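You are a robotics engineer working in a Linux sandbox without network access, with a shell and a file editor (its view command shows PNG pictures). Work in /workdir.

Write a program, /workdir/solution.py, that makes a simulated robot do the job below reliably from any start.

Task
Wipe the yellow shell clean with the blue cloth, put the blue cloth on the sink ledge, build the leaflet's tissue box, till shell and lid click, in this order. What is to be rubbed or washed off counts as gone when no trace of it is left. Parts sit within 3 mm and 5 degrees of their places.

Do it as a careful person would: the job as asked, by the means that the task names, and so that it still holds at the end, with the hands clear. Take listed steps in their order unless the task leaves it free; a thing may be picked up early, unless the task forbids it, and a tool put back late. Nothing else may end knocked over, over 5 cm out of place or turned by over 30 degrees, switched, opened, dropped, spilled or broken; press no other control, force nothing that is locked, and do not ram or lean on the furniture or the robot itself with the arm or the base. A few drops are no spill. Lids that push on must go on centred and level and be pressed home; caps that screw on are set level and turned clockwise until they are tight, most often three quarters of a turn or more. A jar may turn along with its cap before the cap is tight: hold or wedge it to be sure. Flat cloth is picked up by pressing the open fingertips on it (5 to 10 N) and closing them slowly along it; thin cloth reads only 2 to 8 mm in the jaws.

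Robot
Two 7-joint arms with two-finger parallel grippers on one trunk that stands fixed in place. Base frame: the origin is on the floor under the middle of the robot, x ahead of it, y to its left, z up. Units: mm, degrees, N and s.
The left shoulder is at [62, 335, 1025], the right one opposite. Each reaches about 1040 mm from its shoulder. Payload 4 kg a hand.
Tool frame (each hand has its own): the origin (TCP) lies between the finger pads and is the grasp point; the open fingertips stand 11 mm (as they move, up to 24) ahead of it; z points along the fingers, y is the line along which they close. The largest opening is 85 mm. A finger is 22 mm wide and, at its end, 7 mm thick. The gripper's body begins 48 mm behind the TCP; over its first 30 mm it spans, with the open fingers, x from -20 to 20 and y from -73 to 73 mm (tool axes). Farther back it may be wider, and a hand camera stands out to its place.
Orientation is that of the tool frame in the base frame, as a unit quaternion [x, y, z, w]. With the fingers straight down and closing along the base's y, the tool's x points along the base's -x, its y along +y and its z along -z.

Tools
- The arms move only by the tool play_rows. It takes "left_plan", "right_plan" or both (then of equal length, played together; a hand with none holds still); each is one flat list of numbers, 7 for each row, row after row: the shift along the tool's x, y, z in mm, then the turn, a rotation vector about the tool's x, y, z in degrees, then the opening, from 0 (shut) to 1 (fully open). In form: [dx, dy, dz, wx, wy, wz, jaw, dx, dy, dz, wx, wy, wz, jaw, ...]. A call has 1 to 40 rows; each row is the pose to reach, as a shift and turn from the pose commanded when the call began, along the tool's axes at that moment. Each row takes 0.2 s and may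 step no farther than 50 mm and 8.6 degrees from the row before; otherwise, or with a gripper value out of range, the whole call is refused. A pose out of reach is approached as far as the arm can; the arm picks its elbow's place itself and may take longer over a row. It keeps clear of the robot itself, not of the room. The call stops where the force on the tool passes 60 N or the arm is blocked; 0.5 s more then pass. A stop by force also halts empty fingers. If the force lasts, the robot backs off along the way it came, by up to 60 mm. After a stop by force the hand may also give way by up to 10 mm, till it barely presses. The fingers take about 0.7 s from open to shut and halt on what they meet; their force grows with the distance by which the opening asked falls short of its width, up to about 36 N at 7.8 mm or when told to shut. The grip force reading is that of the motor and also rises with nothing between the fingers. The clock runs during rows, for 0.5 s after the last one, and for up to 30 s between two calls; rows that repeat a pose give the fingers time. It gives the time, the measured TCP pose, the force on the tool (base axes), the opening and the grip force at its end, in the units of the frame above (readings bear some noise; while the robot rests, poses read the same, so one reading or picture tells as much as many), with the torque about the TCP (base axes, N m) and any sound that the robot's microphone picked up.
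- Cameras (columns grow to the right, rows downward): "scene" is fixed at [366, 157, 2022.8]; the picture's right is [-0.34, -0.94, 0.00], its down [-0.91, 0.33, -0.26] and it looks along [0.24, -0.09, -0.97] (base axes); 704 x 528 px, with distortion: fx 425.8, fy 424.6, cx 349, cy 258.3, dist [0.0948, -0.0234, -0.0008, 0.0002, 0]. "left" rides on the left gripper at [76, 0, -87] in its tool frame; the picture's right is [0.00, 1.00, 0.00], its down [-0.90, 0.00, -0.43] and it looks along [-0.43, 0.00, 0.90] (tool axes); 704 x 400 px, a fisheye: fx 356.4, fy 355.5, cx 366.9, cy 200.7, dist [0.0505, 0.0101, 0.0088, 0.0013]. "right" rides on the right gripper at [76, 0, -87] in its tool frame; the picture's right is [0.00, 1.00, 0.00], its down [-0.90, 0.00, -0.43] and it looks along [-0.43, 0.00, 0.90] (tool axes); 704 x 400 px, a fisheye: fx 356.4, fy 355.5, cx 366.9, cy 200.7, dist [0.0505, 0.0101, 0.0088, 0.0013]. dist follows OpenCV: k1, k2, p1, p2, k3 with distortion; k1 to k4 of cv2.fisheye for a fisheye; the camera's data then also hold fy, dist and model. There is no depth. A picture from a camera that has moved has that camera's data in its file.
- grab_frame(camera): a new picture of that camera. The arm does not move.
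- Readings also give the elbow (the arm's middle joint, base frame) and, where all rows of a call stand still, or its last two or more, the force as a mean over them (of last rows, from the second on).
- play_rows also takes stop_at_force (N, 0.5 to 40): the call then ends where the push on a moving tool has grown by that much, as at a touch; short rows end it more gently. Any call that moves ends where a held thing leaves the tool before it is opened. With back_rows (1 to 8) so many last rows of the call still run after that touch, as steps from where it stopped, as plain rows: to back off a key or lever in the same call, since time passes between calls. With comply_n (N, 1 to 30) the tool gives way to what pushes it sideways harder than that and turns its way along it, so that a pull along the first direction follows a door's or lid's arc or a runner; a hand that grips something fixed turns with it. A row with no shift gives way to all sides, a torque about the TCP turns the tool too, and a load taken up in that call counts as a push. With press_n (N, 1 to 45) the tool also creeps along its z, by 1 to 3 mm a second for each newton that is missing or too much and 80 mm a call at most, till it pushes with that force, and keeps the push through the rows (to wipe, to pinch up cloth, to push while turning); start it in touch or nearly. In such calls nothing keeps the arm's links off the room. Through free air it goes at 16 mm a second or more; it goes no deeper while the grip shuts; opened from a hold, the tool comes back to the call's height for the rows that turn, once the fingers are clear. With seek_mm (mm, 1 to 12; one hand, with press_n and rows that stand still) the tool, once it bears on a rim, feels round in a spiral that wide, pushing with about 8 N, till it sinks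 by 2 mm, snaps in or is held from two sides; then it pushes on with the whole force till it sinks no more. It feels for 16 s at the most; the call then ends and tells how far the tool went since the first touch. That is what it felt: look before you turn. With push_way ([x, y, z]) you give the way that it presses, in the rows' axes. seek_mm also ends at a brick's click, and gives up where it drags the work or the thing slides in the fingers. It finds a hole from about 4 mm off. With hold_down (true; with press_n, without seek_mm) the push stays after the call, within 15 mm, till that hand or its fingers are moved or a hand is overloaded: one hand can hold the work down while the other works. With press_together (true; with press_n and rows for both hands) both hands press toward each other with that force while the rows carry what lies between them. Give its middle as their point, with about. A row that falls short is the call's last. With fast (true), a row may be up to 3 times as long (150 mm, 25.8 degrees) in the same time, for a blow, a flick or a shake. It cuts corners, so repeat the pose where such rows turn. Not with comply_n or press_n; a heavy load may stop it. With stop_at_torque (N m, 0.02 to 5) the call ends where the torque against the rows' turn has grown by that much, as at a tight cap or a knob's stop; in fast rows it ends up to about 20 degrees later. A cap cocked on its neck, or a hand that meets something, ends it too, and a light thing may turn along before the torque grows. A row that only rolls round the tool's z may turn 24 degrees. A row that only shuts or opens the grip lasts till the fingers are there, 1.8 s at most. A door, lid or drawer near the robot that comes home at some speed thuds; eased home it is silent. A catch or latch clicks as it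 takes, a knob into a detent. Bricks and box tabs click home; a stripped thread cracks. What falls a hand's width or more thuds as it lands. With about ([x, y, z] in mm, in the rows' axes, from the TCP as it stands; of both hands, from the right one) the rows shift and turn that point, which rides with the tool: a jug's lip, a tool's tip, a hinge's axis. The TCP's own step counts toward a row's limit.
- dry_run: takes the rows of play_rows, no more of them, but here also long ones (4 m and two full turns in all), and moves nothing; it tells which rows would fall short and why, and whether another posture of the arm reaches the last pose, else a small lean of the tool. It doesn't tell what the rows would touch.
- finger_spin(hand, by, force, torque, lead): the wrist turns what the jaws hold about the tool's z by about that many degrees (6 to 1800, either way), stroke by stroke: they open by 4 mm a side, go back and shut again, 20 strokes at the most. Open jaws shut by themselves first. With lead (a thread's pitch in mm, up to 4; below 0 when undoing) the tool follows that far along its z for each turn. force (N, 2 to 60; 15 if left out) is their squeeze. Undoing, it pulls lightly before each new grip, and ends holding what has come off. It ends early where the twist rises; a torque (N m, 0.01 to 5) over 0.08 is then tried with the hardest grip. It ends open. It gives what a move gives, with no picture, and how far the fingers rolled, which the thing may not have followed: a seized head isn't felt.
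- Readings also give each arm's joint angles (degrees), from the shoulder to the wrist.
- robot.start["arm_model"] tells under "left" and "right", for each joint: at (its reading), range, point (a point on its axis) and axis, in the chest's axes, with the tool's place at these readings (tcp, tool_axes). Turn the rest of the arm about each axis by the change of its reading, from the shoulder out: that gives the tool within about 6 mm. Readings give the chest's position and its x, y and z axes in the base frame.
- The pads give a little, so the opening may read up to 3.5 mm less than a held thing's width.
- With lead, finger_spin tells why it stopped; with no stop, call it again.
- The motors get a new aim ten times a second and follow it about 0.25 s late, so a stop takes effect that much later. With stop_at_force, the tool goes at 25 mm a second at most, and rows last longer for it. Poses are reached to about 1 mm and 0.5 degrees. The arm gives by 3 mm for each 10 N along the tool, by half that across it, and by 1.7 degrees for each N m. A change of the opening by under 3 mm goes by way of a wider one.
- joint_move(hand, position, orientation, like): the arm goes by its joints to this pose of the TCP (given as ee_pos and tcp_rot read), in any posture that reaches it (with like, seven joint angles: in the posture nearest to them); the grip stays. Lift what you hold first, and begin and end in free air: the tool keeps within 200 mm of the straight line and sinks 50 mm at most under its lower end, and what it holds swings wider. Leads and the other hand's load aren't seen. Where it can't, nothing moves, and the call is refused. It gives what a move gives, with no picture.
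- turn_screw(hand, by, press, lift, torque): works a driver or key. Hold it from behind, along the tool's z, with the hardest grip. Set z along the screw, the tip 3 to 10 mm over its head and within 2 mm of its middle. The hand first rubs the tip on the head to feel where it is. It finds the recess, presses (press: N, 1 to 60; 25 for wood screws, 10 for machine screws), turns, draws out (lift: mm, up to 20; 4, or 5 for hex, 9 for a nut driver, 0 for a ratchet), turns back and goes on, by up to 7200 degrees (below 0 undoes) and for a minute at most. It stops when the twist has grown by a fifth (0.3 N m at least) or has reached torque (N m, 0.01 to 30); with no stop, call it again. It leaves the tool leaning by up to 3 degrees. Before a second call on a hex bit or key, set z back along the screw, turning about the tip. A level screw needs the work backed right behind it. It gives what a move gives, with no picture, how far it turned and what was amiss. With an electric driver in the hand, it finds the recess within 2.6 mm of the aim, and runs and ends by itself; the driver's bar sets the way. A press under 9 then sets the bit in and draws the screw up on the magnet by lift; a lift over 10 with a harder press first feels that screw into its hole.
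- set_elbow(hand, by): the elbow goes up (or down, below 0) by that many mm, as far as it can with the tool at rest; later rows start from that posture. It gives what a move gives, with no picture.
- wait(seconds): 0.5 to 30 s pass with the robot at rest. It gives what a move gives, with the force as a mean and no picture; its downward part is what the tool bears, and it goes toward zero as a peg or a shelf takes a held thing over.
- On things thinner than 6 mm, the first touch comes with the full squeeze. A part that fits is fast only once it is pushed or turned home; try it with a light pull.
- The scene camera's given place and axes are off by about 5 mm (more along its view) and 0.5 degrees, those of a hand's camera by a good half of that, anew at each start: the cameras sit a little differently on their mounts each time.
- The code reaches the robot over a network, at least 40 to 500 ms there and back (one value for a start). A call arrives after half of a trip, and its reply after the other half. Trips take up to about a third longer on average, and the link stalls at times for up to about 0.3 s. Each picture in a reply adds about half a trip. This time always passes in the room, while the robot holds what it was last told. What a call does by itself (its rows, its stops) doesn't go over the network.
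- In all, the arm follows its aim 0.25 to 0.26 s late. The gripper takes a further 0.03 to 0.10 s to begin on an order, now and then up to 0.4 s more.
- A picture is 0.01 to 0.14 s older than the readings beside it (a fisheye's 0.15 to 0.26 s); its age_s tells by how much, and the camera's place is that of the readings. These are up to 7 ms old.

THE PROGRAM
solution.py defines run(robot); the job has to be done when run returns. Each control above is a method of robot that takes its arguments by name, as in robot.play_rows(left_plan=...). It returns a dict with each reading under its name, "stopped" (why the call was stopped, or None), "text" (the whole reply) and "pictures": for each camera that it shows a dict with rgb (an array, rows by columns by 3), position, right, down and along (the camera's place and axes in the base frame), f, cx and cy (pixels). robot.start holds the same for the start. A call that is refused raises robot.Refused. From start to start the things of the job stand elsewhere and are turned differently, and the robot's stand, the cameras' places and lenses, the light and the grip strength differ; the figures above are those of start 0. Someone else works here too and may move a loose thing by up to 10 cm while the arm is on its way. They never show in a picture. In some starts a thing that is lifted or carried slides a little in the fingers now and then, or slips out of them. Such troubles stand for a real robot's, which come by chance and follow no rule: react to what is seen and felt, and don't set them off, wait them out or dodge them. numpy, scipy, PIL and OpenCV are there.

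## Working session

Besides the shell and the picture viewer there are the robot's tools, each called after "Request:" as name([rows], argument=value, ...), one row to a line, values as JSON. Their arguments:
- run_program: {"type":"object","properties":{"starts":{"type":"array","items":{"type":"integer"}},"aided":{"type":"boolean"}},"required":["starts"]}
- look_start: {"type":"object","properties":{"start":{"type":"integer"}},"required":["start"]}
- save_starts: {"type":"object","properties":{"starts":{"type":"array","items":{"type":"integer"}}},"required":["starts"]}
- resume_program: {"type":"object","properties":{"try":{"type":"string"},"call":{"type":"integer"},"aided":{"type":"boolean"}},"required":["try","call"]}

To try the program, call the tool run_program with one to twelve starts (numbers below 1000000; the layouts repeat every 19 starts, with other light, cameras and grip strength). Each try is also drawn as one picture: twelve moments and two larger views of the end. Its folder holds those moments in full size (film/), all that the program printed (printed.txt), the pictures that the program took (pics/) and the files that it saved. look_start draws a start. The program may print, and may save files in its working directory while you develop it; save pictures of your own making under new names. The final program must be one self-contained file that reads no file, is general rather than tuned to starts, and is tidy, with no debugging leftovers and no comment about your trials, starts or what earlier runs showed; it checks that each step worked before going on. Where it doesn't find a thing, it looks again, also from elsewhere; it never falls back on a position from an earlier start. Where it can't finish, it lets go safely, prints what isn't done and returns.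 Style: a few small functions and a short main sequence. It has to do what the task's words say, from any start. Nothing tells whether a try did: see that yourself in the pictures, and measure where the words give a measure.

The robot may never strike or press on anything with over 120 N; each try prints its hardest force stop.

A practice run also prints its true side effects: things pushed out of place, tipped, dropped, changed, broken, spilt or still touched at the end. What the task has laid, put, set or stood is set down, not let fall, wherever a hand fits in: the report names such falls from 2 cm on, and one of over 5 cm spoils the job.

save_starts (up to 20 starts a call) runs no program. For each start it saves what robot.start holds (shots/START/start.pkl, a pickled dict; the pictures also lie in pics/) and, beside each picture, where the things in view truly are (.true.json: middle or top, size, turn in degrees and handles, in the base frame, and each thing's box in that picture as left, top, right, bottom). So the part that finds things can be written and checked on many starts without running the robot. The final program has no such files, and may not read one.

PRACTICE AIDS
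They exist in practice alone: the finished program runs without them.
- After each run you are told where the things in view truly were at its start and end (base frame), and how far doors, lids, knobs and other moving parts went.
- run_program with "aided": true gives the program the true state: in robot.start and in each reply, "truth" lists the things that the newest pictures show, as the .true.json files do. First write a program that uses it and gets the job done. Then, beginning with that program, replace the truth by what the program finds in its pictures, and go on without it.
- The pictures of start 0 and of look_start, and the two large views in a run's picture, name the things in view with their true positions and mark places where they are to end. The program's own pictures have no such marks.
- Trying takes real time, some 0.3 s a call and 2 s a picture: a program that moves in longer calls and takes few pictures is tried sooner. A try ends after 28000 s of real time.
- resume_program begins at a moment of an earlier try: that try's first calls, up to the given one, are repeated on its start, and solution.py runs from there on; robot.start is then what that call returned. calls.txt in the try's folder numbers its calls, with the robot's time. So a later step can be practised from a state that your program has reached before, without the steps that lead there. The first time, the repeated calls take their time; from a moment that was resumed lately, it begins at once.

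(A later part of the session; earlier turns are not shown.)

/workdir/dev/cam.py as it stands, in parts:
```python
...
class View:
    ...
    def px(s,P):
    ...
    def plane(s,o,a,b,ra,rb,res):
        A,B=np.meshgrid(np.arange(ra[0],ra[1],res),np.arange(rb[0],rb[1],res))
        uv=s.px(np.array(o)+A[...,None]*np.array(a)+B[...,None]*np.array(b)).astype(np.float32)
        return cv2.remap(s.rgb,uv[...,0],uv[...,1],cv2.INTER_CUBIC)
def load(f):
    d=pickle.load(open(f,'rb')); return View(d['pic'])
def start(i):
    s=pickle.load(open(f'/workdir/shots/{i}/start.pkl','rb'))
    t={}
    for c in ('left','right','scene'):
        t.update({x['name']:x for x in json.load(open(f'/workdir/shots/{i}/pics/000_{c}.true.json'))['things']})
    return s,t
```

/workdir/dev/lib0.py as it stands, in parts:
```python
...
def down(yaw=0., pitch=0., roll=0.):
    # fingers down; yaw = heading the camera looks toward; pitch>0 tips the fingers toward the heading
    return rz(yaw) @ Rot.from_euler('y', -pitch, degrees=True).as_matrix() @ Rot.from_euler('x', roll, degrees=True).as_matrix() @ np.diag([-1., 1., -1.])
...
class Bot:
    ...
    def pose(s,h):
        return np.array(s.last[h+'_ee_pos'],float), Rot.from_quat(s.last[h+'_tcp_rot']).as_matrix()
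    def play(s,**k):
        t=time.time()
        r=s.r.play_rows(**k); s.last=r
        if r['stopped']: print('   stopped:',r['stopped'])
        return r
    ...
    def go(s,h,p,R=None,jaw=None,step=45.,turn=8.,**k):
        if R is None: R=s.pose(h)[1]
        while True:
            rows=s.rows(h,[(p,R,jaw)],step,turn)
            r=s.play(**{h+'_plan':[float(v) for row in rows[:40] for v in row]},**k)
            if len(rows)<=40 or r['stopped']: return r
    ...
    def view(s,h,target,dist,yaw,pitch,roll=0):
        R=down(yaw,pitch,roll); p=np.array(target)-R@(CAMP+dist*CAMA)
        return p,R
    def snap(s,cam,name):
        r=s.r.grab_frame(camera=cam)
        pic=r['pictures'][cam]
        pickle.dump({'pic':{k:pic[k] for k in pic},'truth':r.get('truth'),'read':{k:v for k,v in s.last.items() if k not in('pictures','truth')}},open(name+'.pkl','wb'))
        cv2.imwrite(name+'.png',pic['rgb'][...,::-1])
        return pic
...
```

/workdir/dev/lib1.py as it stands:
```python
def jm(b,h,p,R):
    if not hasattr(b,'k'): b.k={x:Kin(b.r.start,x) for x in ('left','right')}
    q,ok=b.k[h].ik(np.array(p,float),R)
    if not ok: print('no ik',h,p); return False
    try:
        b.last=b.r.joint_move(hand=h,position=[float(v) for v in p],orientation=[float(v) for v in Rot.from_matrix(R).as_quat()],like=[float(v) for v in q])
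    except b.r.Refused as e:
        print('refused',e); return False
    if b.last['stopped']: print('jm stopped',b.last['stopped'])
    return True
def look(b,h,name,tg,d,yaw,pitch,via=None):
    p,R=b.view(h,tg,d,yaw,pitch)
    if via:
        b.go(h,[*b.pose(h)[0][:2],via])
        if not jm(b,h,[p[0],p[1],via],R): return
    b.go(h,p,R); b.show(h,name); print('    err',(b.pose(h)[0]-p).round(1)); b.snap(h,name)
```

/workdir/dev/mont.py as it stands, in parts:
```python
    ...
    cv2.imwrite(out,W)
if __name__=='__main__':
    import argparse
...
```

View /workdir/v/a.png

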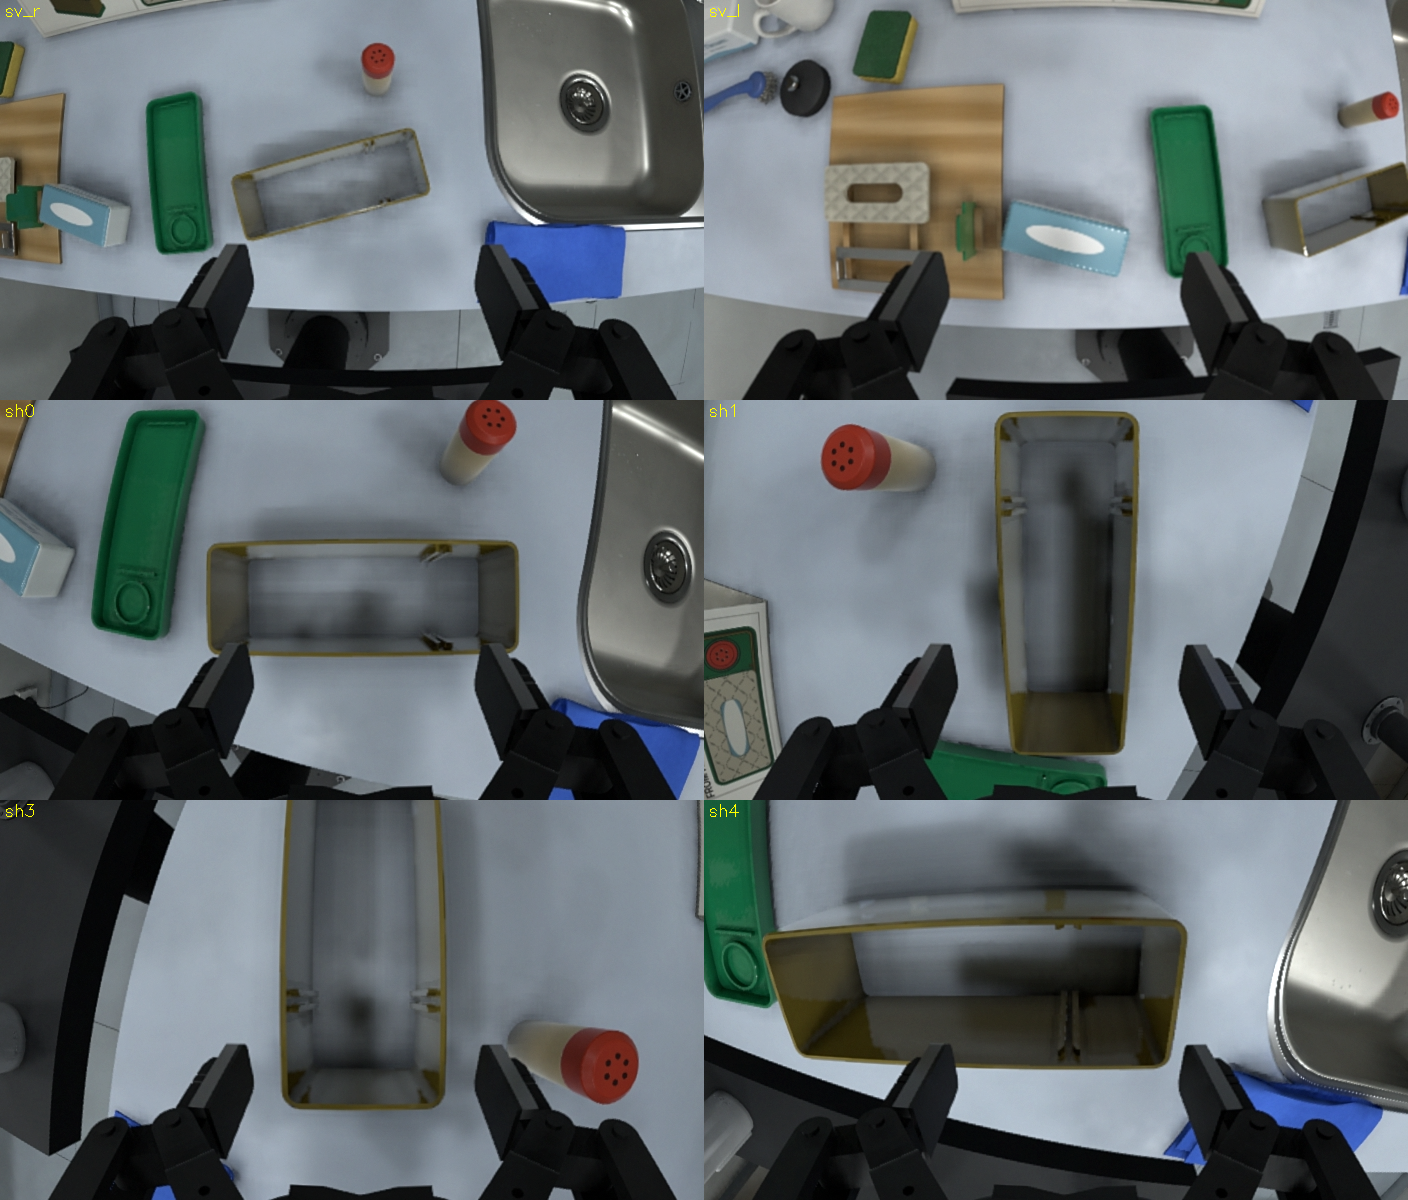

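View /workdir/v/b.png

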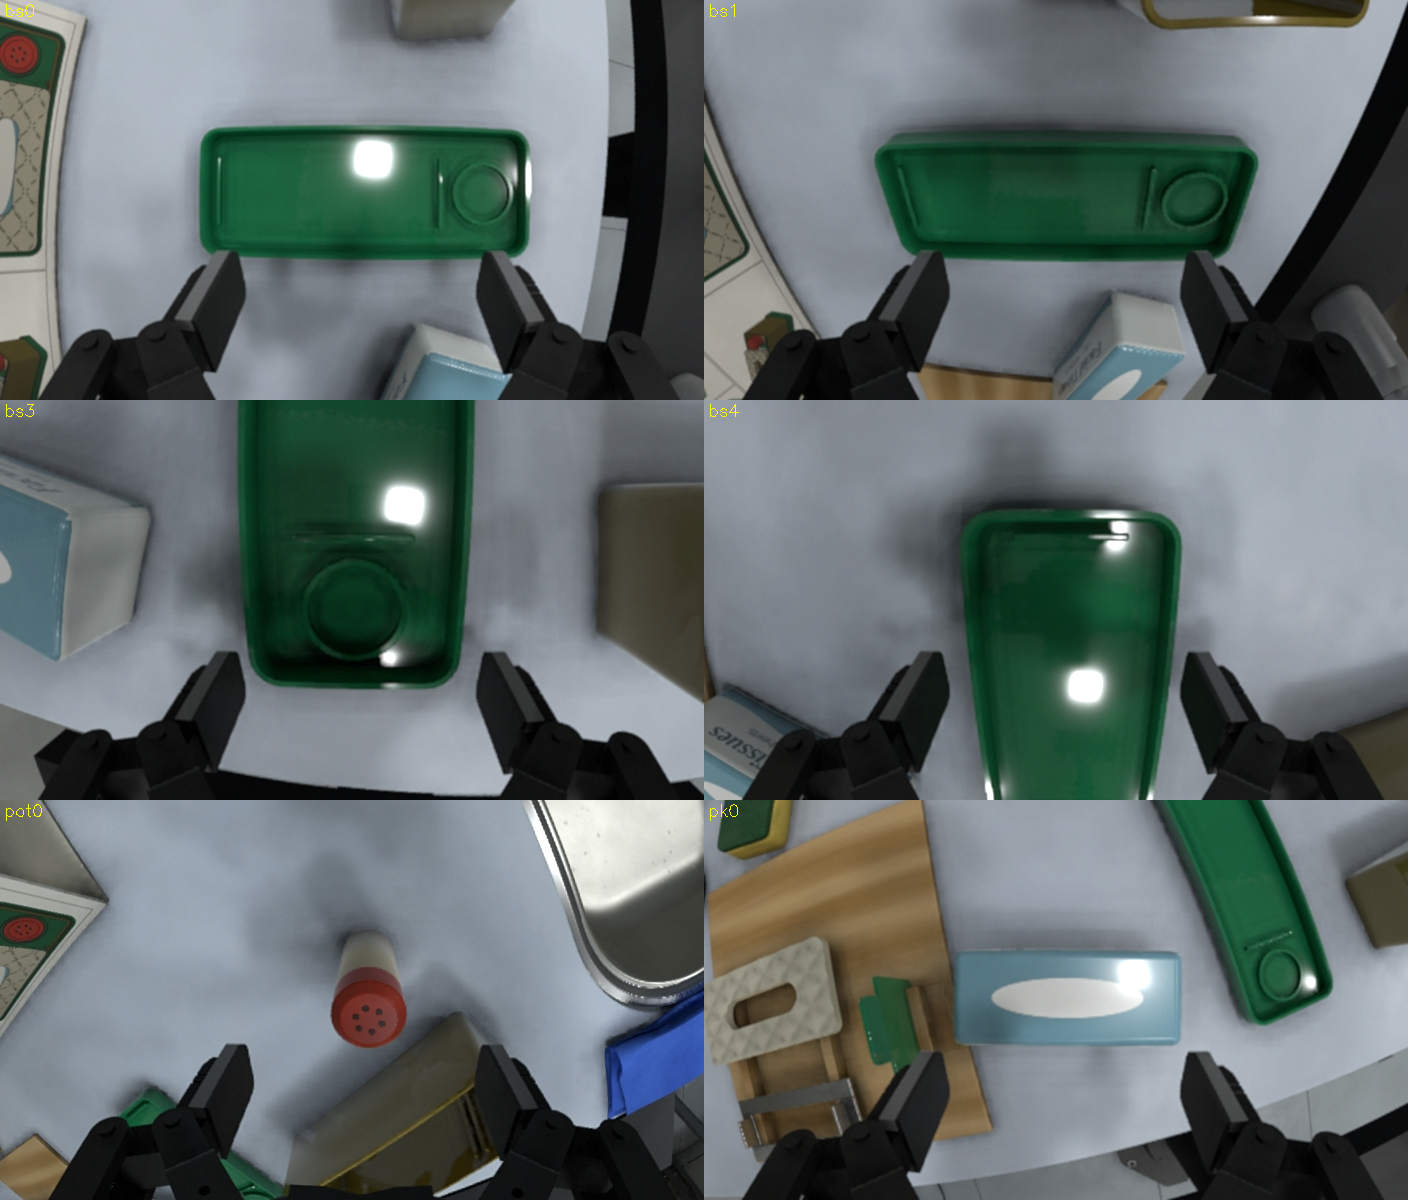

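View /workdir/v/c.png

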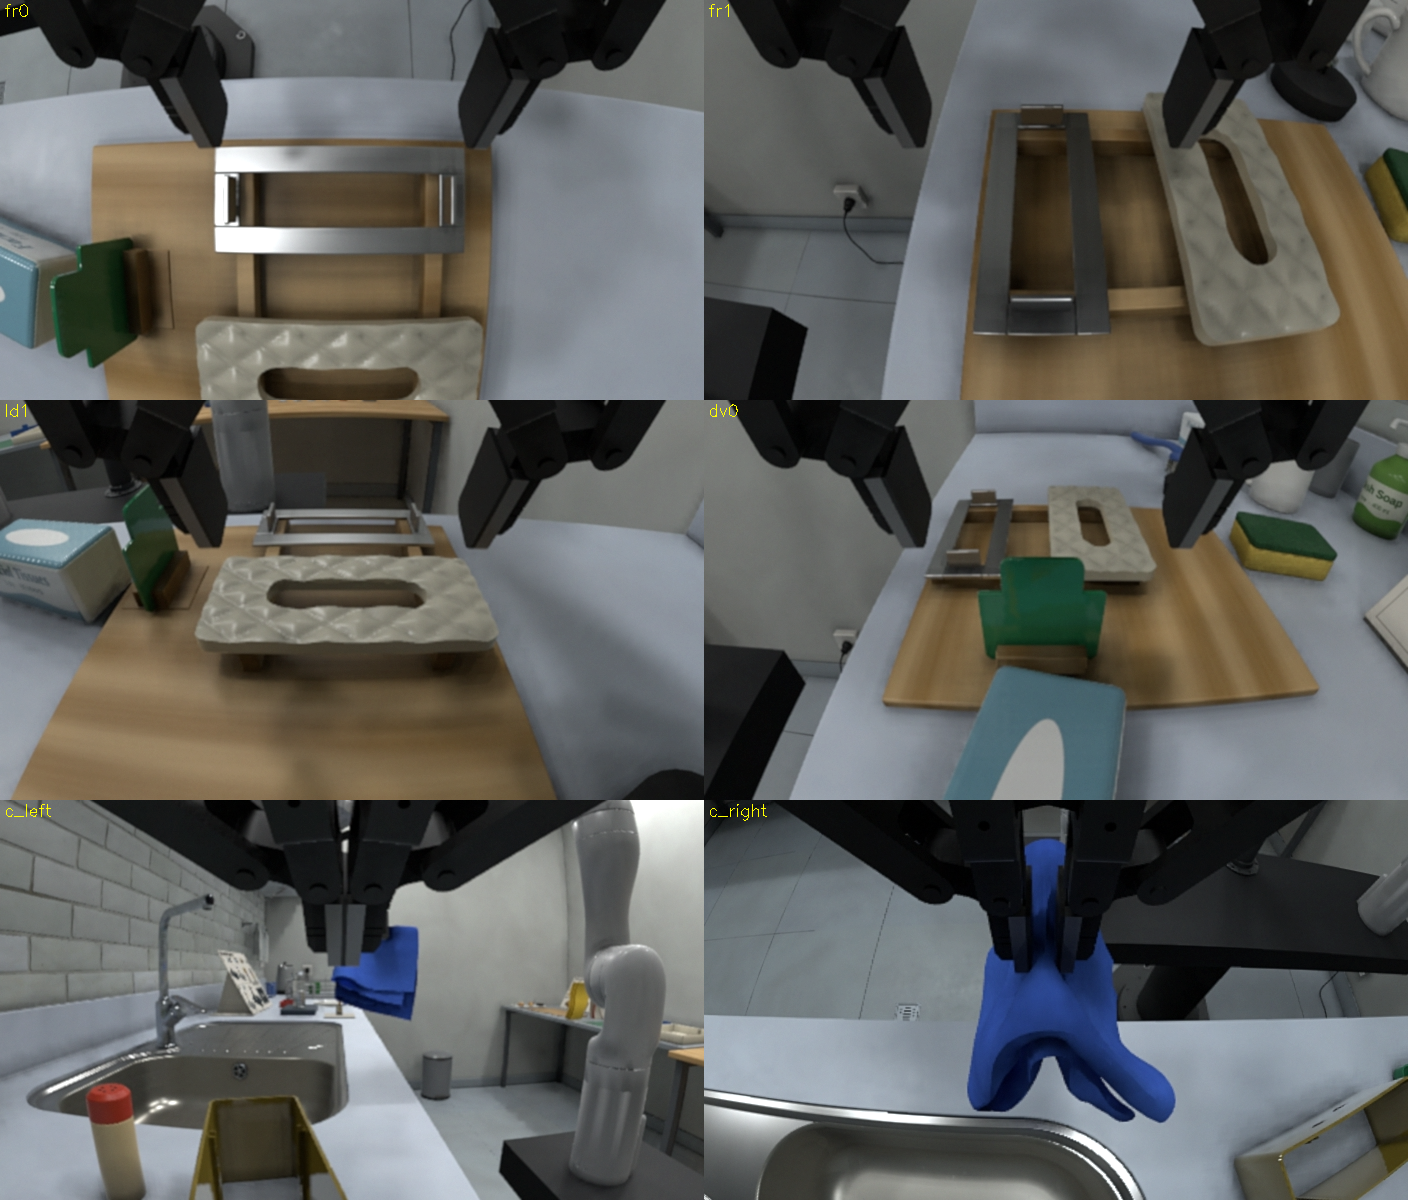

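```bash
cd /workdir/dev && cat > fit0.py <<'EOF'
from cam import *
from scipy.optimize import least_squares
from scipy.ndimage import map_coordinates, gaussian_filter
def rz(a): return Rot.from_euler('z',a,degrees=True).as_matrix()
def rrect(L,W,r,z,n=(40,14,3),c=(0,0)):
    P=[];N=[]
    for k in range(4):
        a,b=(L/2,W/2) if k%2==0 else (W/2,L/2); m=n[1] if k%2==0 else n[0]
        R=rz(90*k)
        for t in np.linspace(-1,1,m): P.append(R@[a,t*(b-r),z]); N.append(R@[1,0,0])
        for t in (np.arange(n[2])+.5)/max(n[2],1)*np.pi/2:
            P.append(R@[a-r+r*np.cos(t),b-r+r*np.sin(t),z]); N.append(R@[np.cos(t),np.sin(t),0])
    return np.array(P)+[c[0],c[1],0],np.array(N)
def corr(v,e):
    w=View.__new__(View); w.__dict__=dict(v.__dict__); w.p=v.p+v.R@e[:3]; w.R=v.R@Rot.from_rotvec(np.radians(e[3:])).as_matrix(); return w
def fingers(v):
    m=(v.rgb.max(2)<45); m[:235]=0
    m=cv2.morphologyEx(m.astype(np.uint8),cv2.MORPH_OPEN,np.ones((5,5)))
    m=np.zeros(m.shape,np.uint8)
    cv2.fillPoly(m,[np.array([[210,238],[262,238],[262,310],[225,400],[40,400],[85,320],[160,305]]),np.array([[470,238],[520,238],[570,305],[640,320],[690,400],[510,400],[470,310]])],1)
    return m
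def edges(v,F,P,N,rng,mask):
    T=np.cross([0,0,1],N); u=v.px(P); t=v.px(P+T*.3)-u; t/=np.linalg.norm(t,axis=1)[:,None]
    n=np.c_[t[:,1],-t[:,0]]; n*=np.sign(((v.px(P+N*.3)-u)*n).sum(1))[:,None]
    s=np.arange(-rng-1,rng+1.01,.25); pts=u[:,None]+s[None,:,None]*n[:,None]
    prof=sum(map_coordinates(F,[pts[...,1]+k*t[:,None,1],pts[...,0]+k*t[:,None,0]],order=3,mode='nearest') for k in(-1,0,1))/3
    g=prof[:,:-4]-prof[:,4:]; s=s[2:-2]; i=np.clip(g.argmax(1),1,len(s)-2); r=np.arange(len(P))
    a,b,c=g[r,i-1],g[r,i],g[r,i+1]; d=s[i]+.25*np.clip(.5*(a-c)/np.minimum(a-2*b+c,-1e-9),-1,1)
    q=u+d[:,None]*n; ok=(q[:,0]>3)&(q[:,0]<700)&(q[:,1]>3)&(q[:,1]<396)
    ok[ok]&=mask[q[ok,1].astype(int),q[ok,0].astype(int)]==0
    ok&=b>0.3*np.median(b[ok]) if ok.any() else ok
    return q,n,ok
if __name__=='__main__':
  D='/workdir/runs/003_start9/'
  for kind,names,x0 in (('base',['sv_l','bs0','bs1','bs2','bs3','bs4','bs5'],[511,101,-173,209,81,8,18]),('shell',['sv_r','sh0','sh1','sh2','sh3','sh4'],[493,-109,-75,200,72,6,78])):
    V=[load(D+n+'.pkl') for n in names]
    x=np.r_[x0,np.zeros(6)].astype(float)
    def feat(v):
        I=v.rgb.astype(float)
        return gaussian_filter(-I[...,0]+.3*I[...,1] if kind=='base' else -I[...,2]+.3*I[...,0],.5)
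    F=[feat(v) for v in V]
    def model(x):
        P,N=rrect(x[3],x[4],x[5],x[6]); R=rz(x[2]); return P@R.T+[x[0],x[1],850],N@R.T
    for rng in (12,8,4,2,2):
        P,N=model(x); O=[]
        for v,f in zip(V,F):
            w=corr(v,x[7:]); q,n,ok=edges(w,f,P,N,rng,fingers(v)); ok&=((w.p-P)*N).sum(1)<0
            O.append((q,n,ok))
        def res(x,split=False):
            P,N=model(x); r=[((corr(v,x[7:]).px(P)-q)*n).sum(1)[ok] for v,(q,n,ok) in zip(V,O)]
            return r if split else np.r_[np.concatenate(r),x[7:10]/10,x[10:]/1]
        x=least_squares(res,x,loss='cauchy',f_scale=max(.3,rng/6)).x
    print(kind,x.round(2)); print([(len(r),round(float(np.median(np.abs(r))),2)) for r in res(x,True)])
    np.save(D+kind+'.npy',x)
    for v,(q,n,ok),nm in zip(V,O,names):
        def r1(y):
            P,N=model(np.r_[y,x[3:]]); return ((corr(v,x[7:]).px(P)-q)*n).sum(1)[ok]
        print('  ',nm,(least_squares(r1,x[:3],loss='cauchy',f_scale=.3).x-x[:3]).round(2))
EOF
python3 fit0.py
```

```text
base [ 5.1013e+02  1.0164e+02 -1.7354e+02  2.0807e+02  8.0440e+01  1.3350e+01
  1.6690e+01  1.6100e+00  1.6600e+00 -5.4000e-01  6.0000e-02  2.6000e-01
  4.0000e-02]
[(53, 0.21), (103, 0.18), (61, 0.4), (108, 2.09), (55, 0.16), (50, 0.27), (61, 0.35)]
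   sv_l [-0.51  0.08  0.02]
   bs0 [ 0.07 -0.03  0.11]
   bs1 [-0.4  -0.09 -0.02]
   bs2 [ 0.17  1.28 -0.07]
   bs3 [-0.07 -0.01 -0.05]
   bs4 [-0.38 -0.09 -0.02]
   bs5 [ 0.28 -0.14 -0.23]
shell [ 4.9204e+02 -1.0940e+02 -7.4170e+01  2.0316e+02  7.2700e+01  8.3200e+00
  7.9630e+01  8.2000e-01  3.7900e+00 -1.4480e+01  5.0000e-02  2.8000e-01
 -8.3000e-01]
[(115, 0.22), (100, 0.15), (114, 0.25), (116, 0.23), (78, 0.29), (69, 0.28)]
   sv_r [ 0.74 -2.73 -0.04]
   sh0 [-0.1   0.02  0.15]
   sh1 [ 0.09 -0.1  -0.09]
   sh2 [-0.06 -0.   -0.07]
   sh3 [-0.28  1.1   0.07]
   sh4 [-0.17  0.06  0.13]
```

```bash
cd /workdir/dev && cat > ov.py <<'EOF'
from fit0 import *
np.set_printoptions(suppress=True)
D='/workdir/runs/003_start9/'
def ortho(name,x,z,ra,rb,res):
    v=corr(load(D+name+'.pkl'),x[7:]); R=rz(x[2])
    o=v.plane([x[0],x[1],850+z],R[:,0],-R[:,1],ra,rb,res)[...,::-1].copy()
    o=np.clip(o*1.5,0,255).astype(np.uint8)
    for a in range(-200,200,10):
        if ra[0]<=a<ra[1]:
            cv2.line(o,(round((a-ra[0])/res),0),(round((a-ra[0])/res),8),(0,0,255)); cv2.putText(o,str(a),(round((a-ra[0])/res)-8,20),0,0.35,(0,0,255))
        if rb[0]<=a<rb[1]:
            cv2.line(o,(0,round((a-rb[0])/res)),(8,round((a-rb[0])/res)),(0,0,255)); cv2.putText(o,str(-a),(10,round((a-rb[0])/res)+3),0,0.35,(0,0,255))
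    return o
x=np.load(D+'base.npy'); y=np.load(D+'shell.npy'); y[7:]=[0,0,0,0,0,0]; y[:3]=[493,-109,-75]
o=[ortho('bs0',x,6,(-115,115),(-48,48),.16),ortho('sh0',y,78,(-115,115),(-48,48),.16)]
cv2.imwrite('../v/a.png',np.vstack(o))
EOF
python3 ov.py
```

```text
(no output)
```

View /workdir/v/a.png

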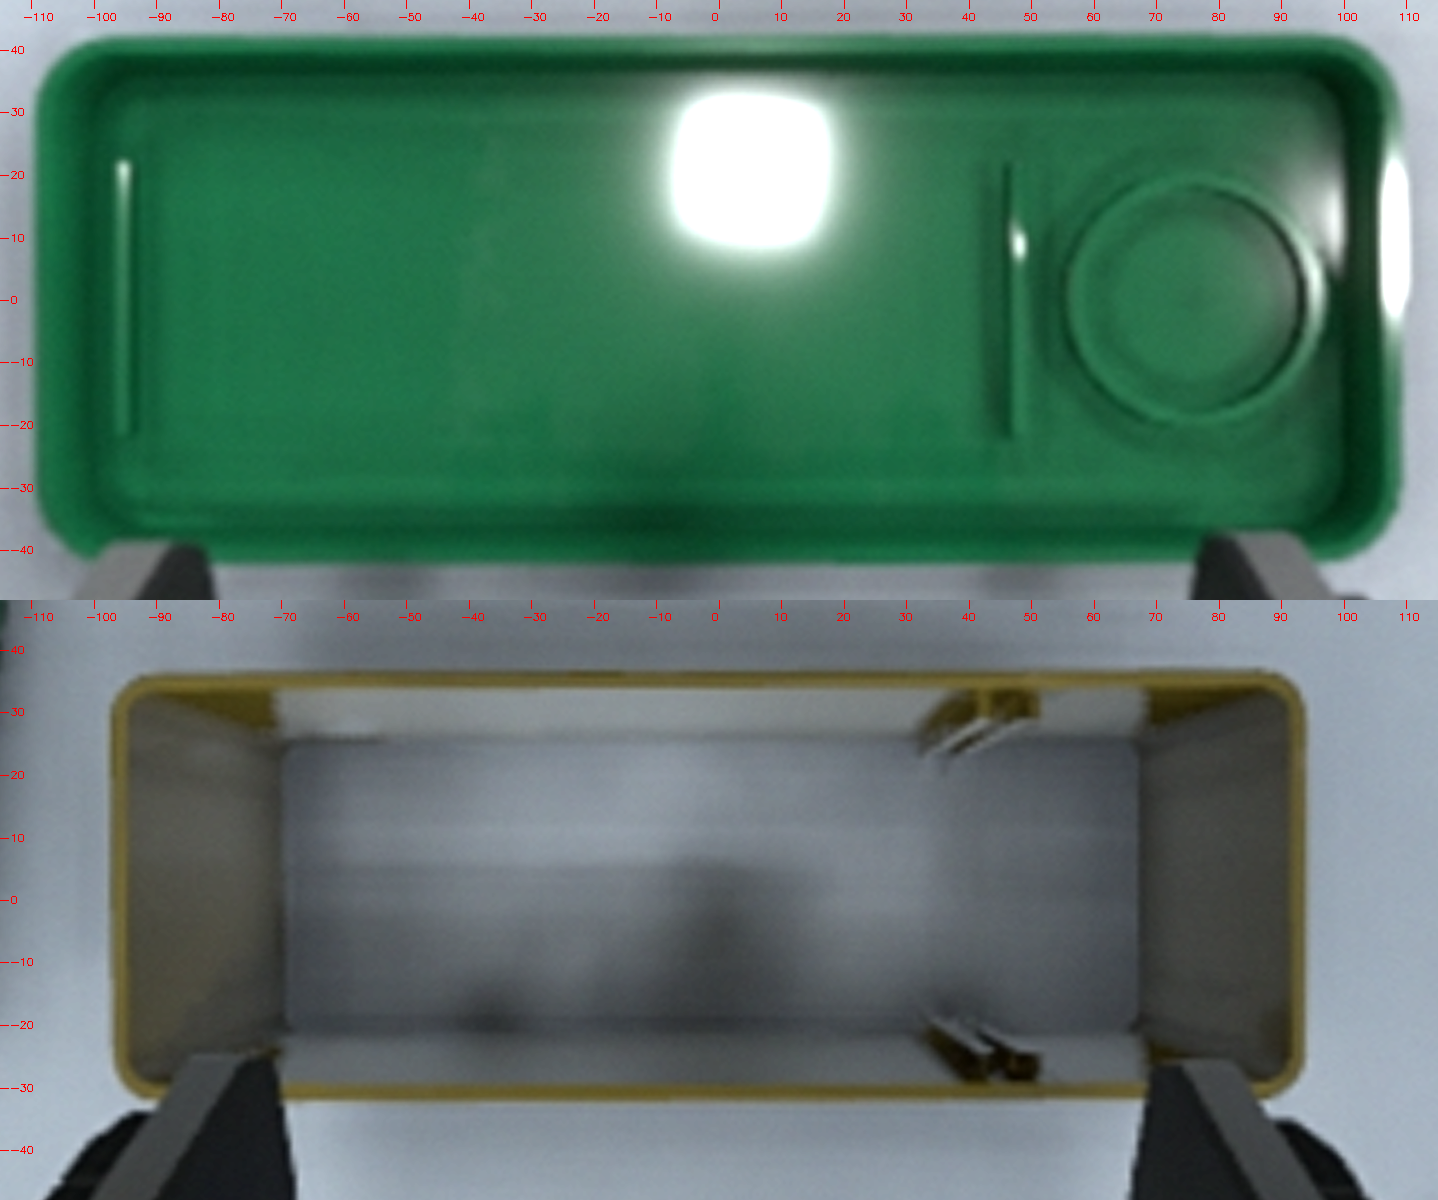

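```bash
cd /workdir/dev && cat > fit1.py <<'EOF'
from fit0 import *
np.set_printoptions(suppress=True,linewidth=200)
def corr(v,e):
    w=View.__new__(View); w.__dict__=dict(v.__dict__); w.p=v.p+v.R@e[:3]; w.R=v.R@Rot.from_rotvec(np.radians(e[3:6])).as_matrix()
    if len(e)>6: w.f=v.f*(1+e[6]/100); w.c=v.c+e[7:9]
    return w
D='/workdir/runs/003_start9/'
if __name__=='__main__':
 for free in (1e-3,10):
  for kind,names,x0 in (('base',['sv_l','bs0','bs1','bs2','bs3','bs4','bs5'],[511,101,-173,209,81,12,17]),('shell',['sv_r','sh0','sh1','sh2','sh3','sh4'],[493,-109,-75,200,72,7,78])):
    V=[load(D+n+'.pkl') for n in names]
    x=np.r_[x0,np.zeros(9)].astype(float)
    if kind=='shell': x[9]=-9
    else: x[7:13]=[1.6,1.6,-.5,0,.26,0]
    def feat(v):
        I=v.rgb.astype(float)
        return gaussian_filter(-I[...,0]+.3*I[...,1] if kind=='base' else -I[...,2]+.3*I[...,0],.5)
    F=[feat(v) for v in V]
    def model(x):
        P,N=rrect(x[3],x[4],x[5],x[6]); R=rz(x[2]); return P@R.T+[x[0],x[1],850],N@R.T
    tiles=[]
    for rng in (12,8,6,4,4,2,2):
        P,N=model(x); O=[]
        for v,f in zip(V,F):
            w=corr(v,x[7:]); q,n,ok=edges(w,f,P,N,rng,fingers(v)); ok&=((w.p-P)*N).sum(1)<0
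            O.append((q,n,ok))
        def res(x,split=False):
            P,N=model(x); r=[((corr(v,x[7:]).px(P)-q)*n).sum(1)[ok] for v,(q,n,ok) in zip(V,O)]
            return r if split else np.r_[np.concatenate(r),x[7:10]/20,x[10:13]/2,x[13:]/free]
        x=least_squares(res,x,loss='cauchy',f_scale=max(.3,rng/6),x_scale='jac').x
    print(kind,x.round(2)); print([(len(r),round(float(np.median(np.abs(r))),2)) for r in res(x,True)])
    np.save(D+kind+'.npy',x)
    for v,(q,n,ok),nm in zip(V,O,names):
        def r1(y):
            P,N=model(np.r_[y,x[3:]]); return ((corr(v,x[7:]).px(P)-q)*n).sum(1)[ok]
        print('  ',nm,(least_squares(r1,x[:3],loss='cauchy',f_scale=.3).x-x[:3]).round(2))
        im=v.rgb[...,::-1].copy(); u=corr(v,x[7:]).px(model(x)[0])
        for a,c in zip(u[ok],q[ok]): cv2.line(im,tuple(a.round().astype(int)),tuple((a+10*(c-a)).round().astype(int)),(0,0,255))
        tiles.append(im)
    cv2.imwrite(f'../v/{kind}.png',np.vstack([np.hstack(tiles[i:i+2]) for i in (0,2,4)]))
EOF
python3 fit1.py
```

```text
base [ 510.13  101.64 -173.54  208.07   80.44   13.35   16.69    1.61    1.67   -0.54    0.06    0.26    0.04   -0.     -0.      0.  ]
[(53, 0.2), (103, 0.18), (61, 0.4), (108, 2.09), (55, 0.16), (50, 0.27), (61, 0.36)]
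   sv_l [-0.5   0.08  0.02]
   bs0 [ 0.07 -0.03  0.11]
   bs1 [-0.4  -0.09 -0.02]
   bs2 [ 0.17  1.28 -0.07]
   bs3 [-0.07 -0.01 -0.05]
   bs4 [-0.39 -0.08 -0.02]
   bs5 [ 0.28 -0.14 -0.23]
shell [ 492.04 -109.4   -74.17  203.16   72.7     8.32   79.63    0.81    3.79  -14.48    0.06    0.28   -0.83    0.      0.      0.  ]
[(115, 0.22), (100, 0.15), (114, 0.24), (116, 0.23), (78, 0.29), (69, 0.28)]
   sv_r [ 0.74 -2.73 -0.04]
   sh0 [-0.1   0.02  0.15]
   sh1 [ 0.09 -0.1  -0.09]
   sh2 [-0.06 -0.   -0.07]
   sh3 [-0.28  1.1   0.07]
   sh4 [-0.17  0.06  0.13]
base [ 510.09  101.56 -173.54  208.38   80.62   13.42   16.71    1.89    1.92    0.02    0.09   -0.9     0.01   -0.54   -6.75    0.28]
[(53, 0.1), (103, 0.21), (61, 0.24), (108, 2.14), (55, 0.18), (53, 0.75), (61, 0.11)]
   sv_l [-0.1   0.01 -0.02]
   bs0 [0.52 0.04 0.08]
   bs1 [-0.23 -0.06 -0.04]
   bs2 [ 0.04  1.3  -0.08]
   bs3 [ 0.   -0.11 -0.14]
   bs4 [-0.64 -0.24  0.12]
   bs5 [ 0.05 -0.09 -0.09]
shell [ 492.03 -109.42  -74.05  203.15   72.68    8.66   80.08    0.99    4.06  -15.78   -0.95    0.43   -0.99    0.36    1.15    6.59]
[(115, 0.19), (100, 0.14), (113, 0.22), (116, 0.22), (78, 0.31), (68, 0.23)]
   sv_r [ 0.08 -0.35 -0.06]
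   sh0 [-0.11  0.04  0.18]
   sh1 [ 0.08 -0.08 -0.06]
   sh2 [-0.02  0.02 -0.04]
   sh3 [-0.31  0.85  0.16]
   sh4 [-0.08  0.01  0.  ]
```

```bash
cd /workdir/dev && cat > e3.py <<'EOF'
def run(robot):
    b=Bot(robot); t0=time.time(); print('wall',t0%10000)
    T={x['name']:x for x in robot.start['truth']}
    bs=np.array(T['green box base']['centre']); yw=T['green box base']['yaw']
    h='left' if bs[1]>0 else 'right'; o='right' if h=='left' else 'left'
    jm(b,o,[300,550 if o=='left' else -550,1150],down(180))
    yw=(yw+90)%180+90
    p,R=b.view(h,bs,220,180,-25)
    jm(b,h,[p[0],p[1],1100],R)
    def wait(s): b.last=robot.wait(seconds=s)
    def err(tag,p,R):
        q,Q=b.pose(h); print(tag,'t',b.last['time_s'],(q-p).round(2),Rot.from_matrix(Q@R.T).as_rotvec(degrees=True).round(2),b.last[h+'_joint angles'])
    b.go(h,p,R); err('arrive',p,R); wait(.5); err('w',p,R); wait(1); err('w',p,R); b.snap(h,'a0')
    for i,(d,a) in enumerate([([40,0,0],0),([-40,0,0],0),([0,40,0],0),([0,-40,0],0),([0,0,0],24),([0,0,0],-24)]):
        b.go(h,p+d,rz(a)@R); b.go(h,p,R); err('back%d'%i,p,R); b.snap(h,'q%d'%i); wait(1); err('w',p,R); b.snap(h,'w%d'%i)
    for k in range(4):
        b.go(h,p,R); err('corr',p,R)
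    for d in (.3,.3,.3,.3,.3,.3,-.3,-.3,-.3,-.3,-.3,-.3,-.3):
        b.play(**{h+'_plan':[0,d,0,0,0,0,1]}); err('step %.1f'%d,p,R)
    for i,(dist,yaw,pitch) in enumerate([(220,100,-25),(220,260,-25),(320,200,-25),(160,220,-15),(240,140,5)]):
        p,R=b.view(h,bs,dist,yaw,pitch); p[2]=max(p[2],965); b.go(h,p,R); wait(1); err('v',p,R); b.snap(h,'v%d'%i)
    print('wall',time.time()%10000)
EOF
cat lib0.py kin.py lib1.py e3.py > ../solution.py
```

```text
(no output)
```

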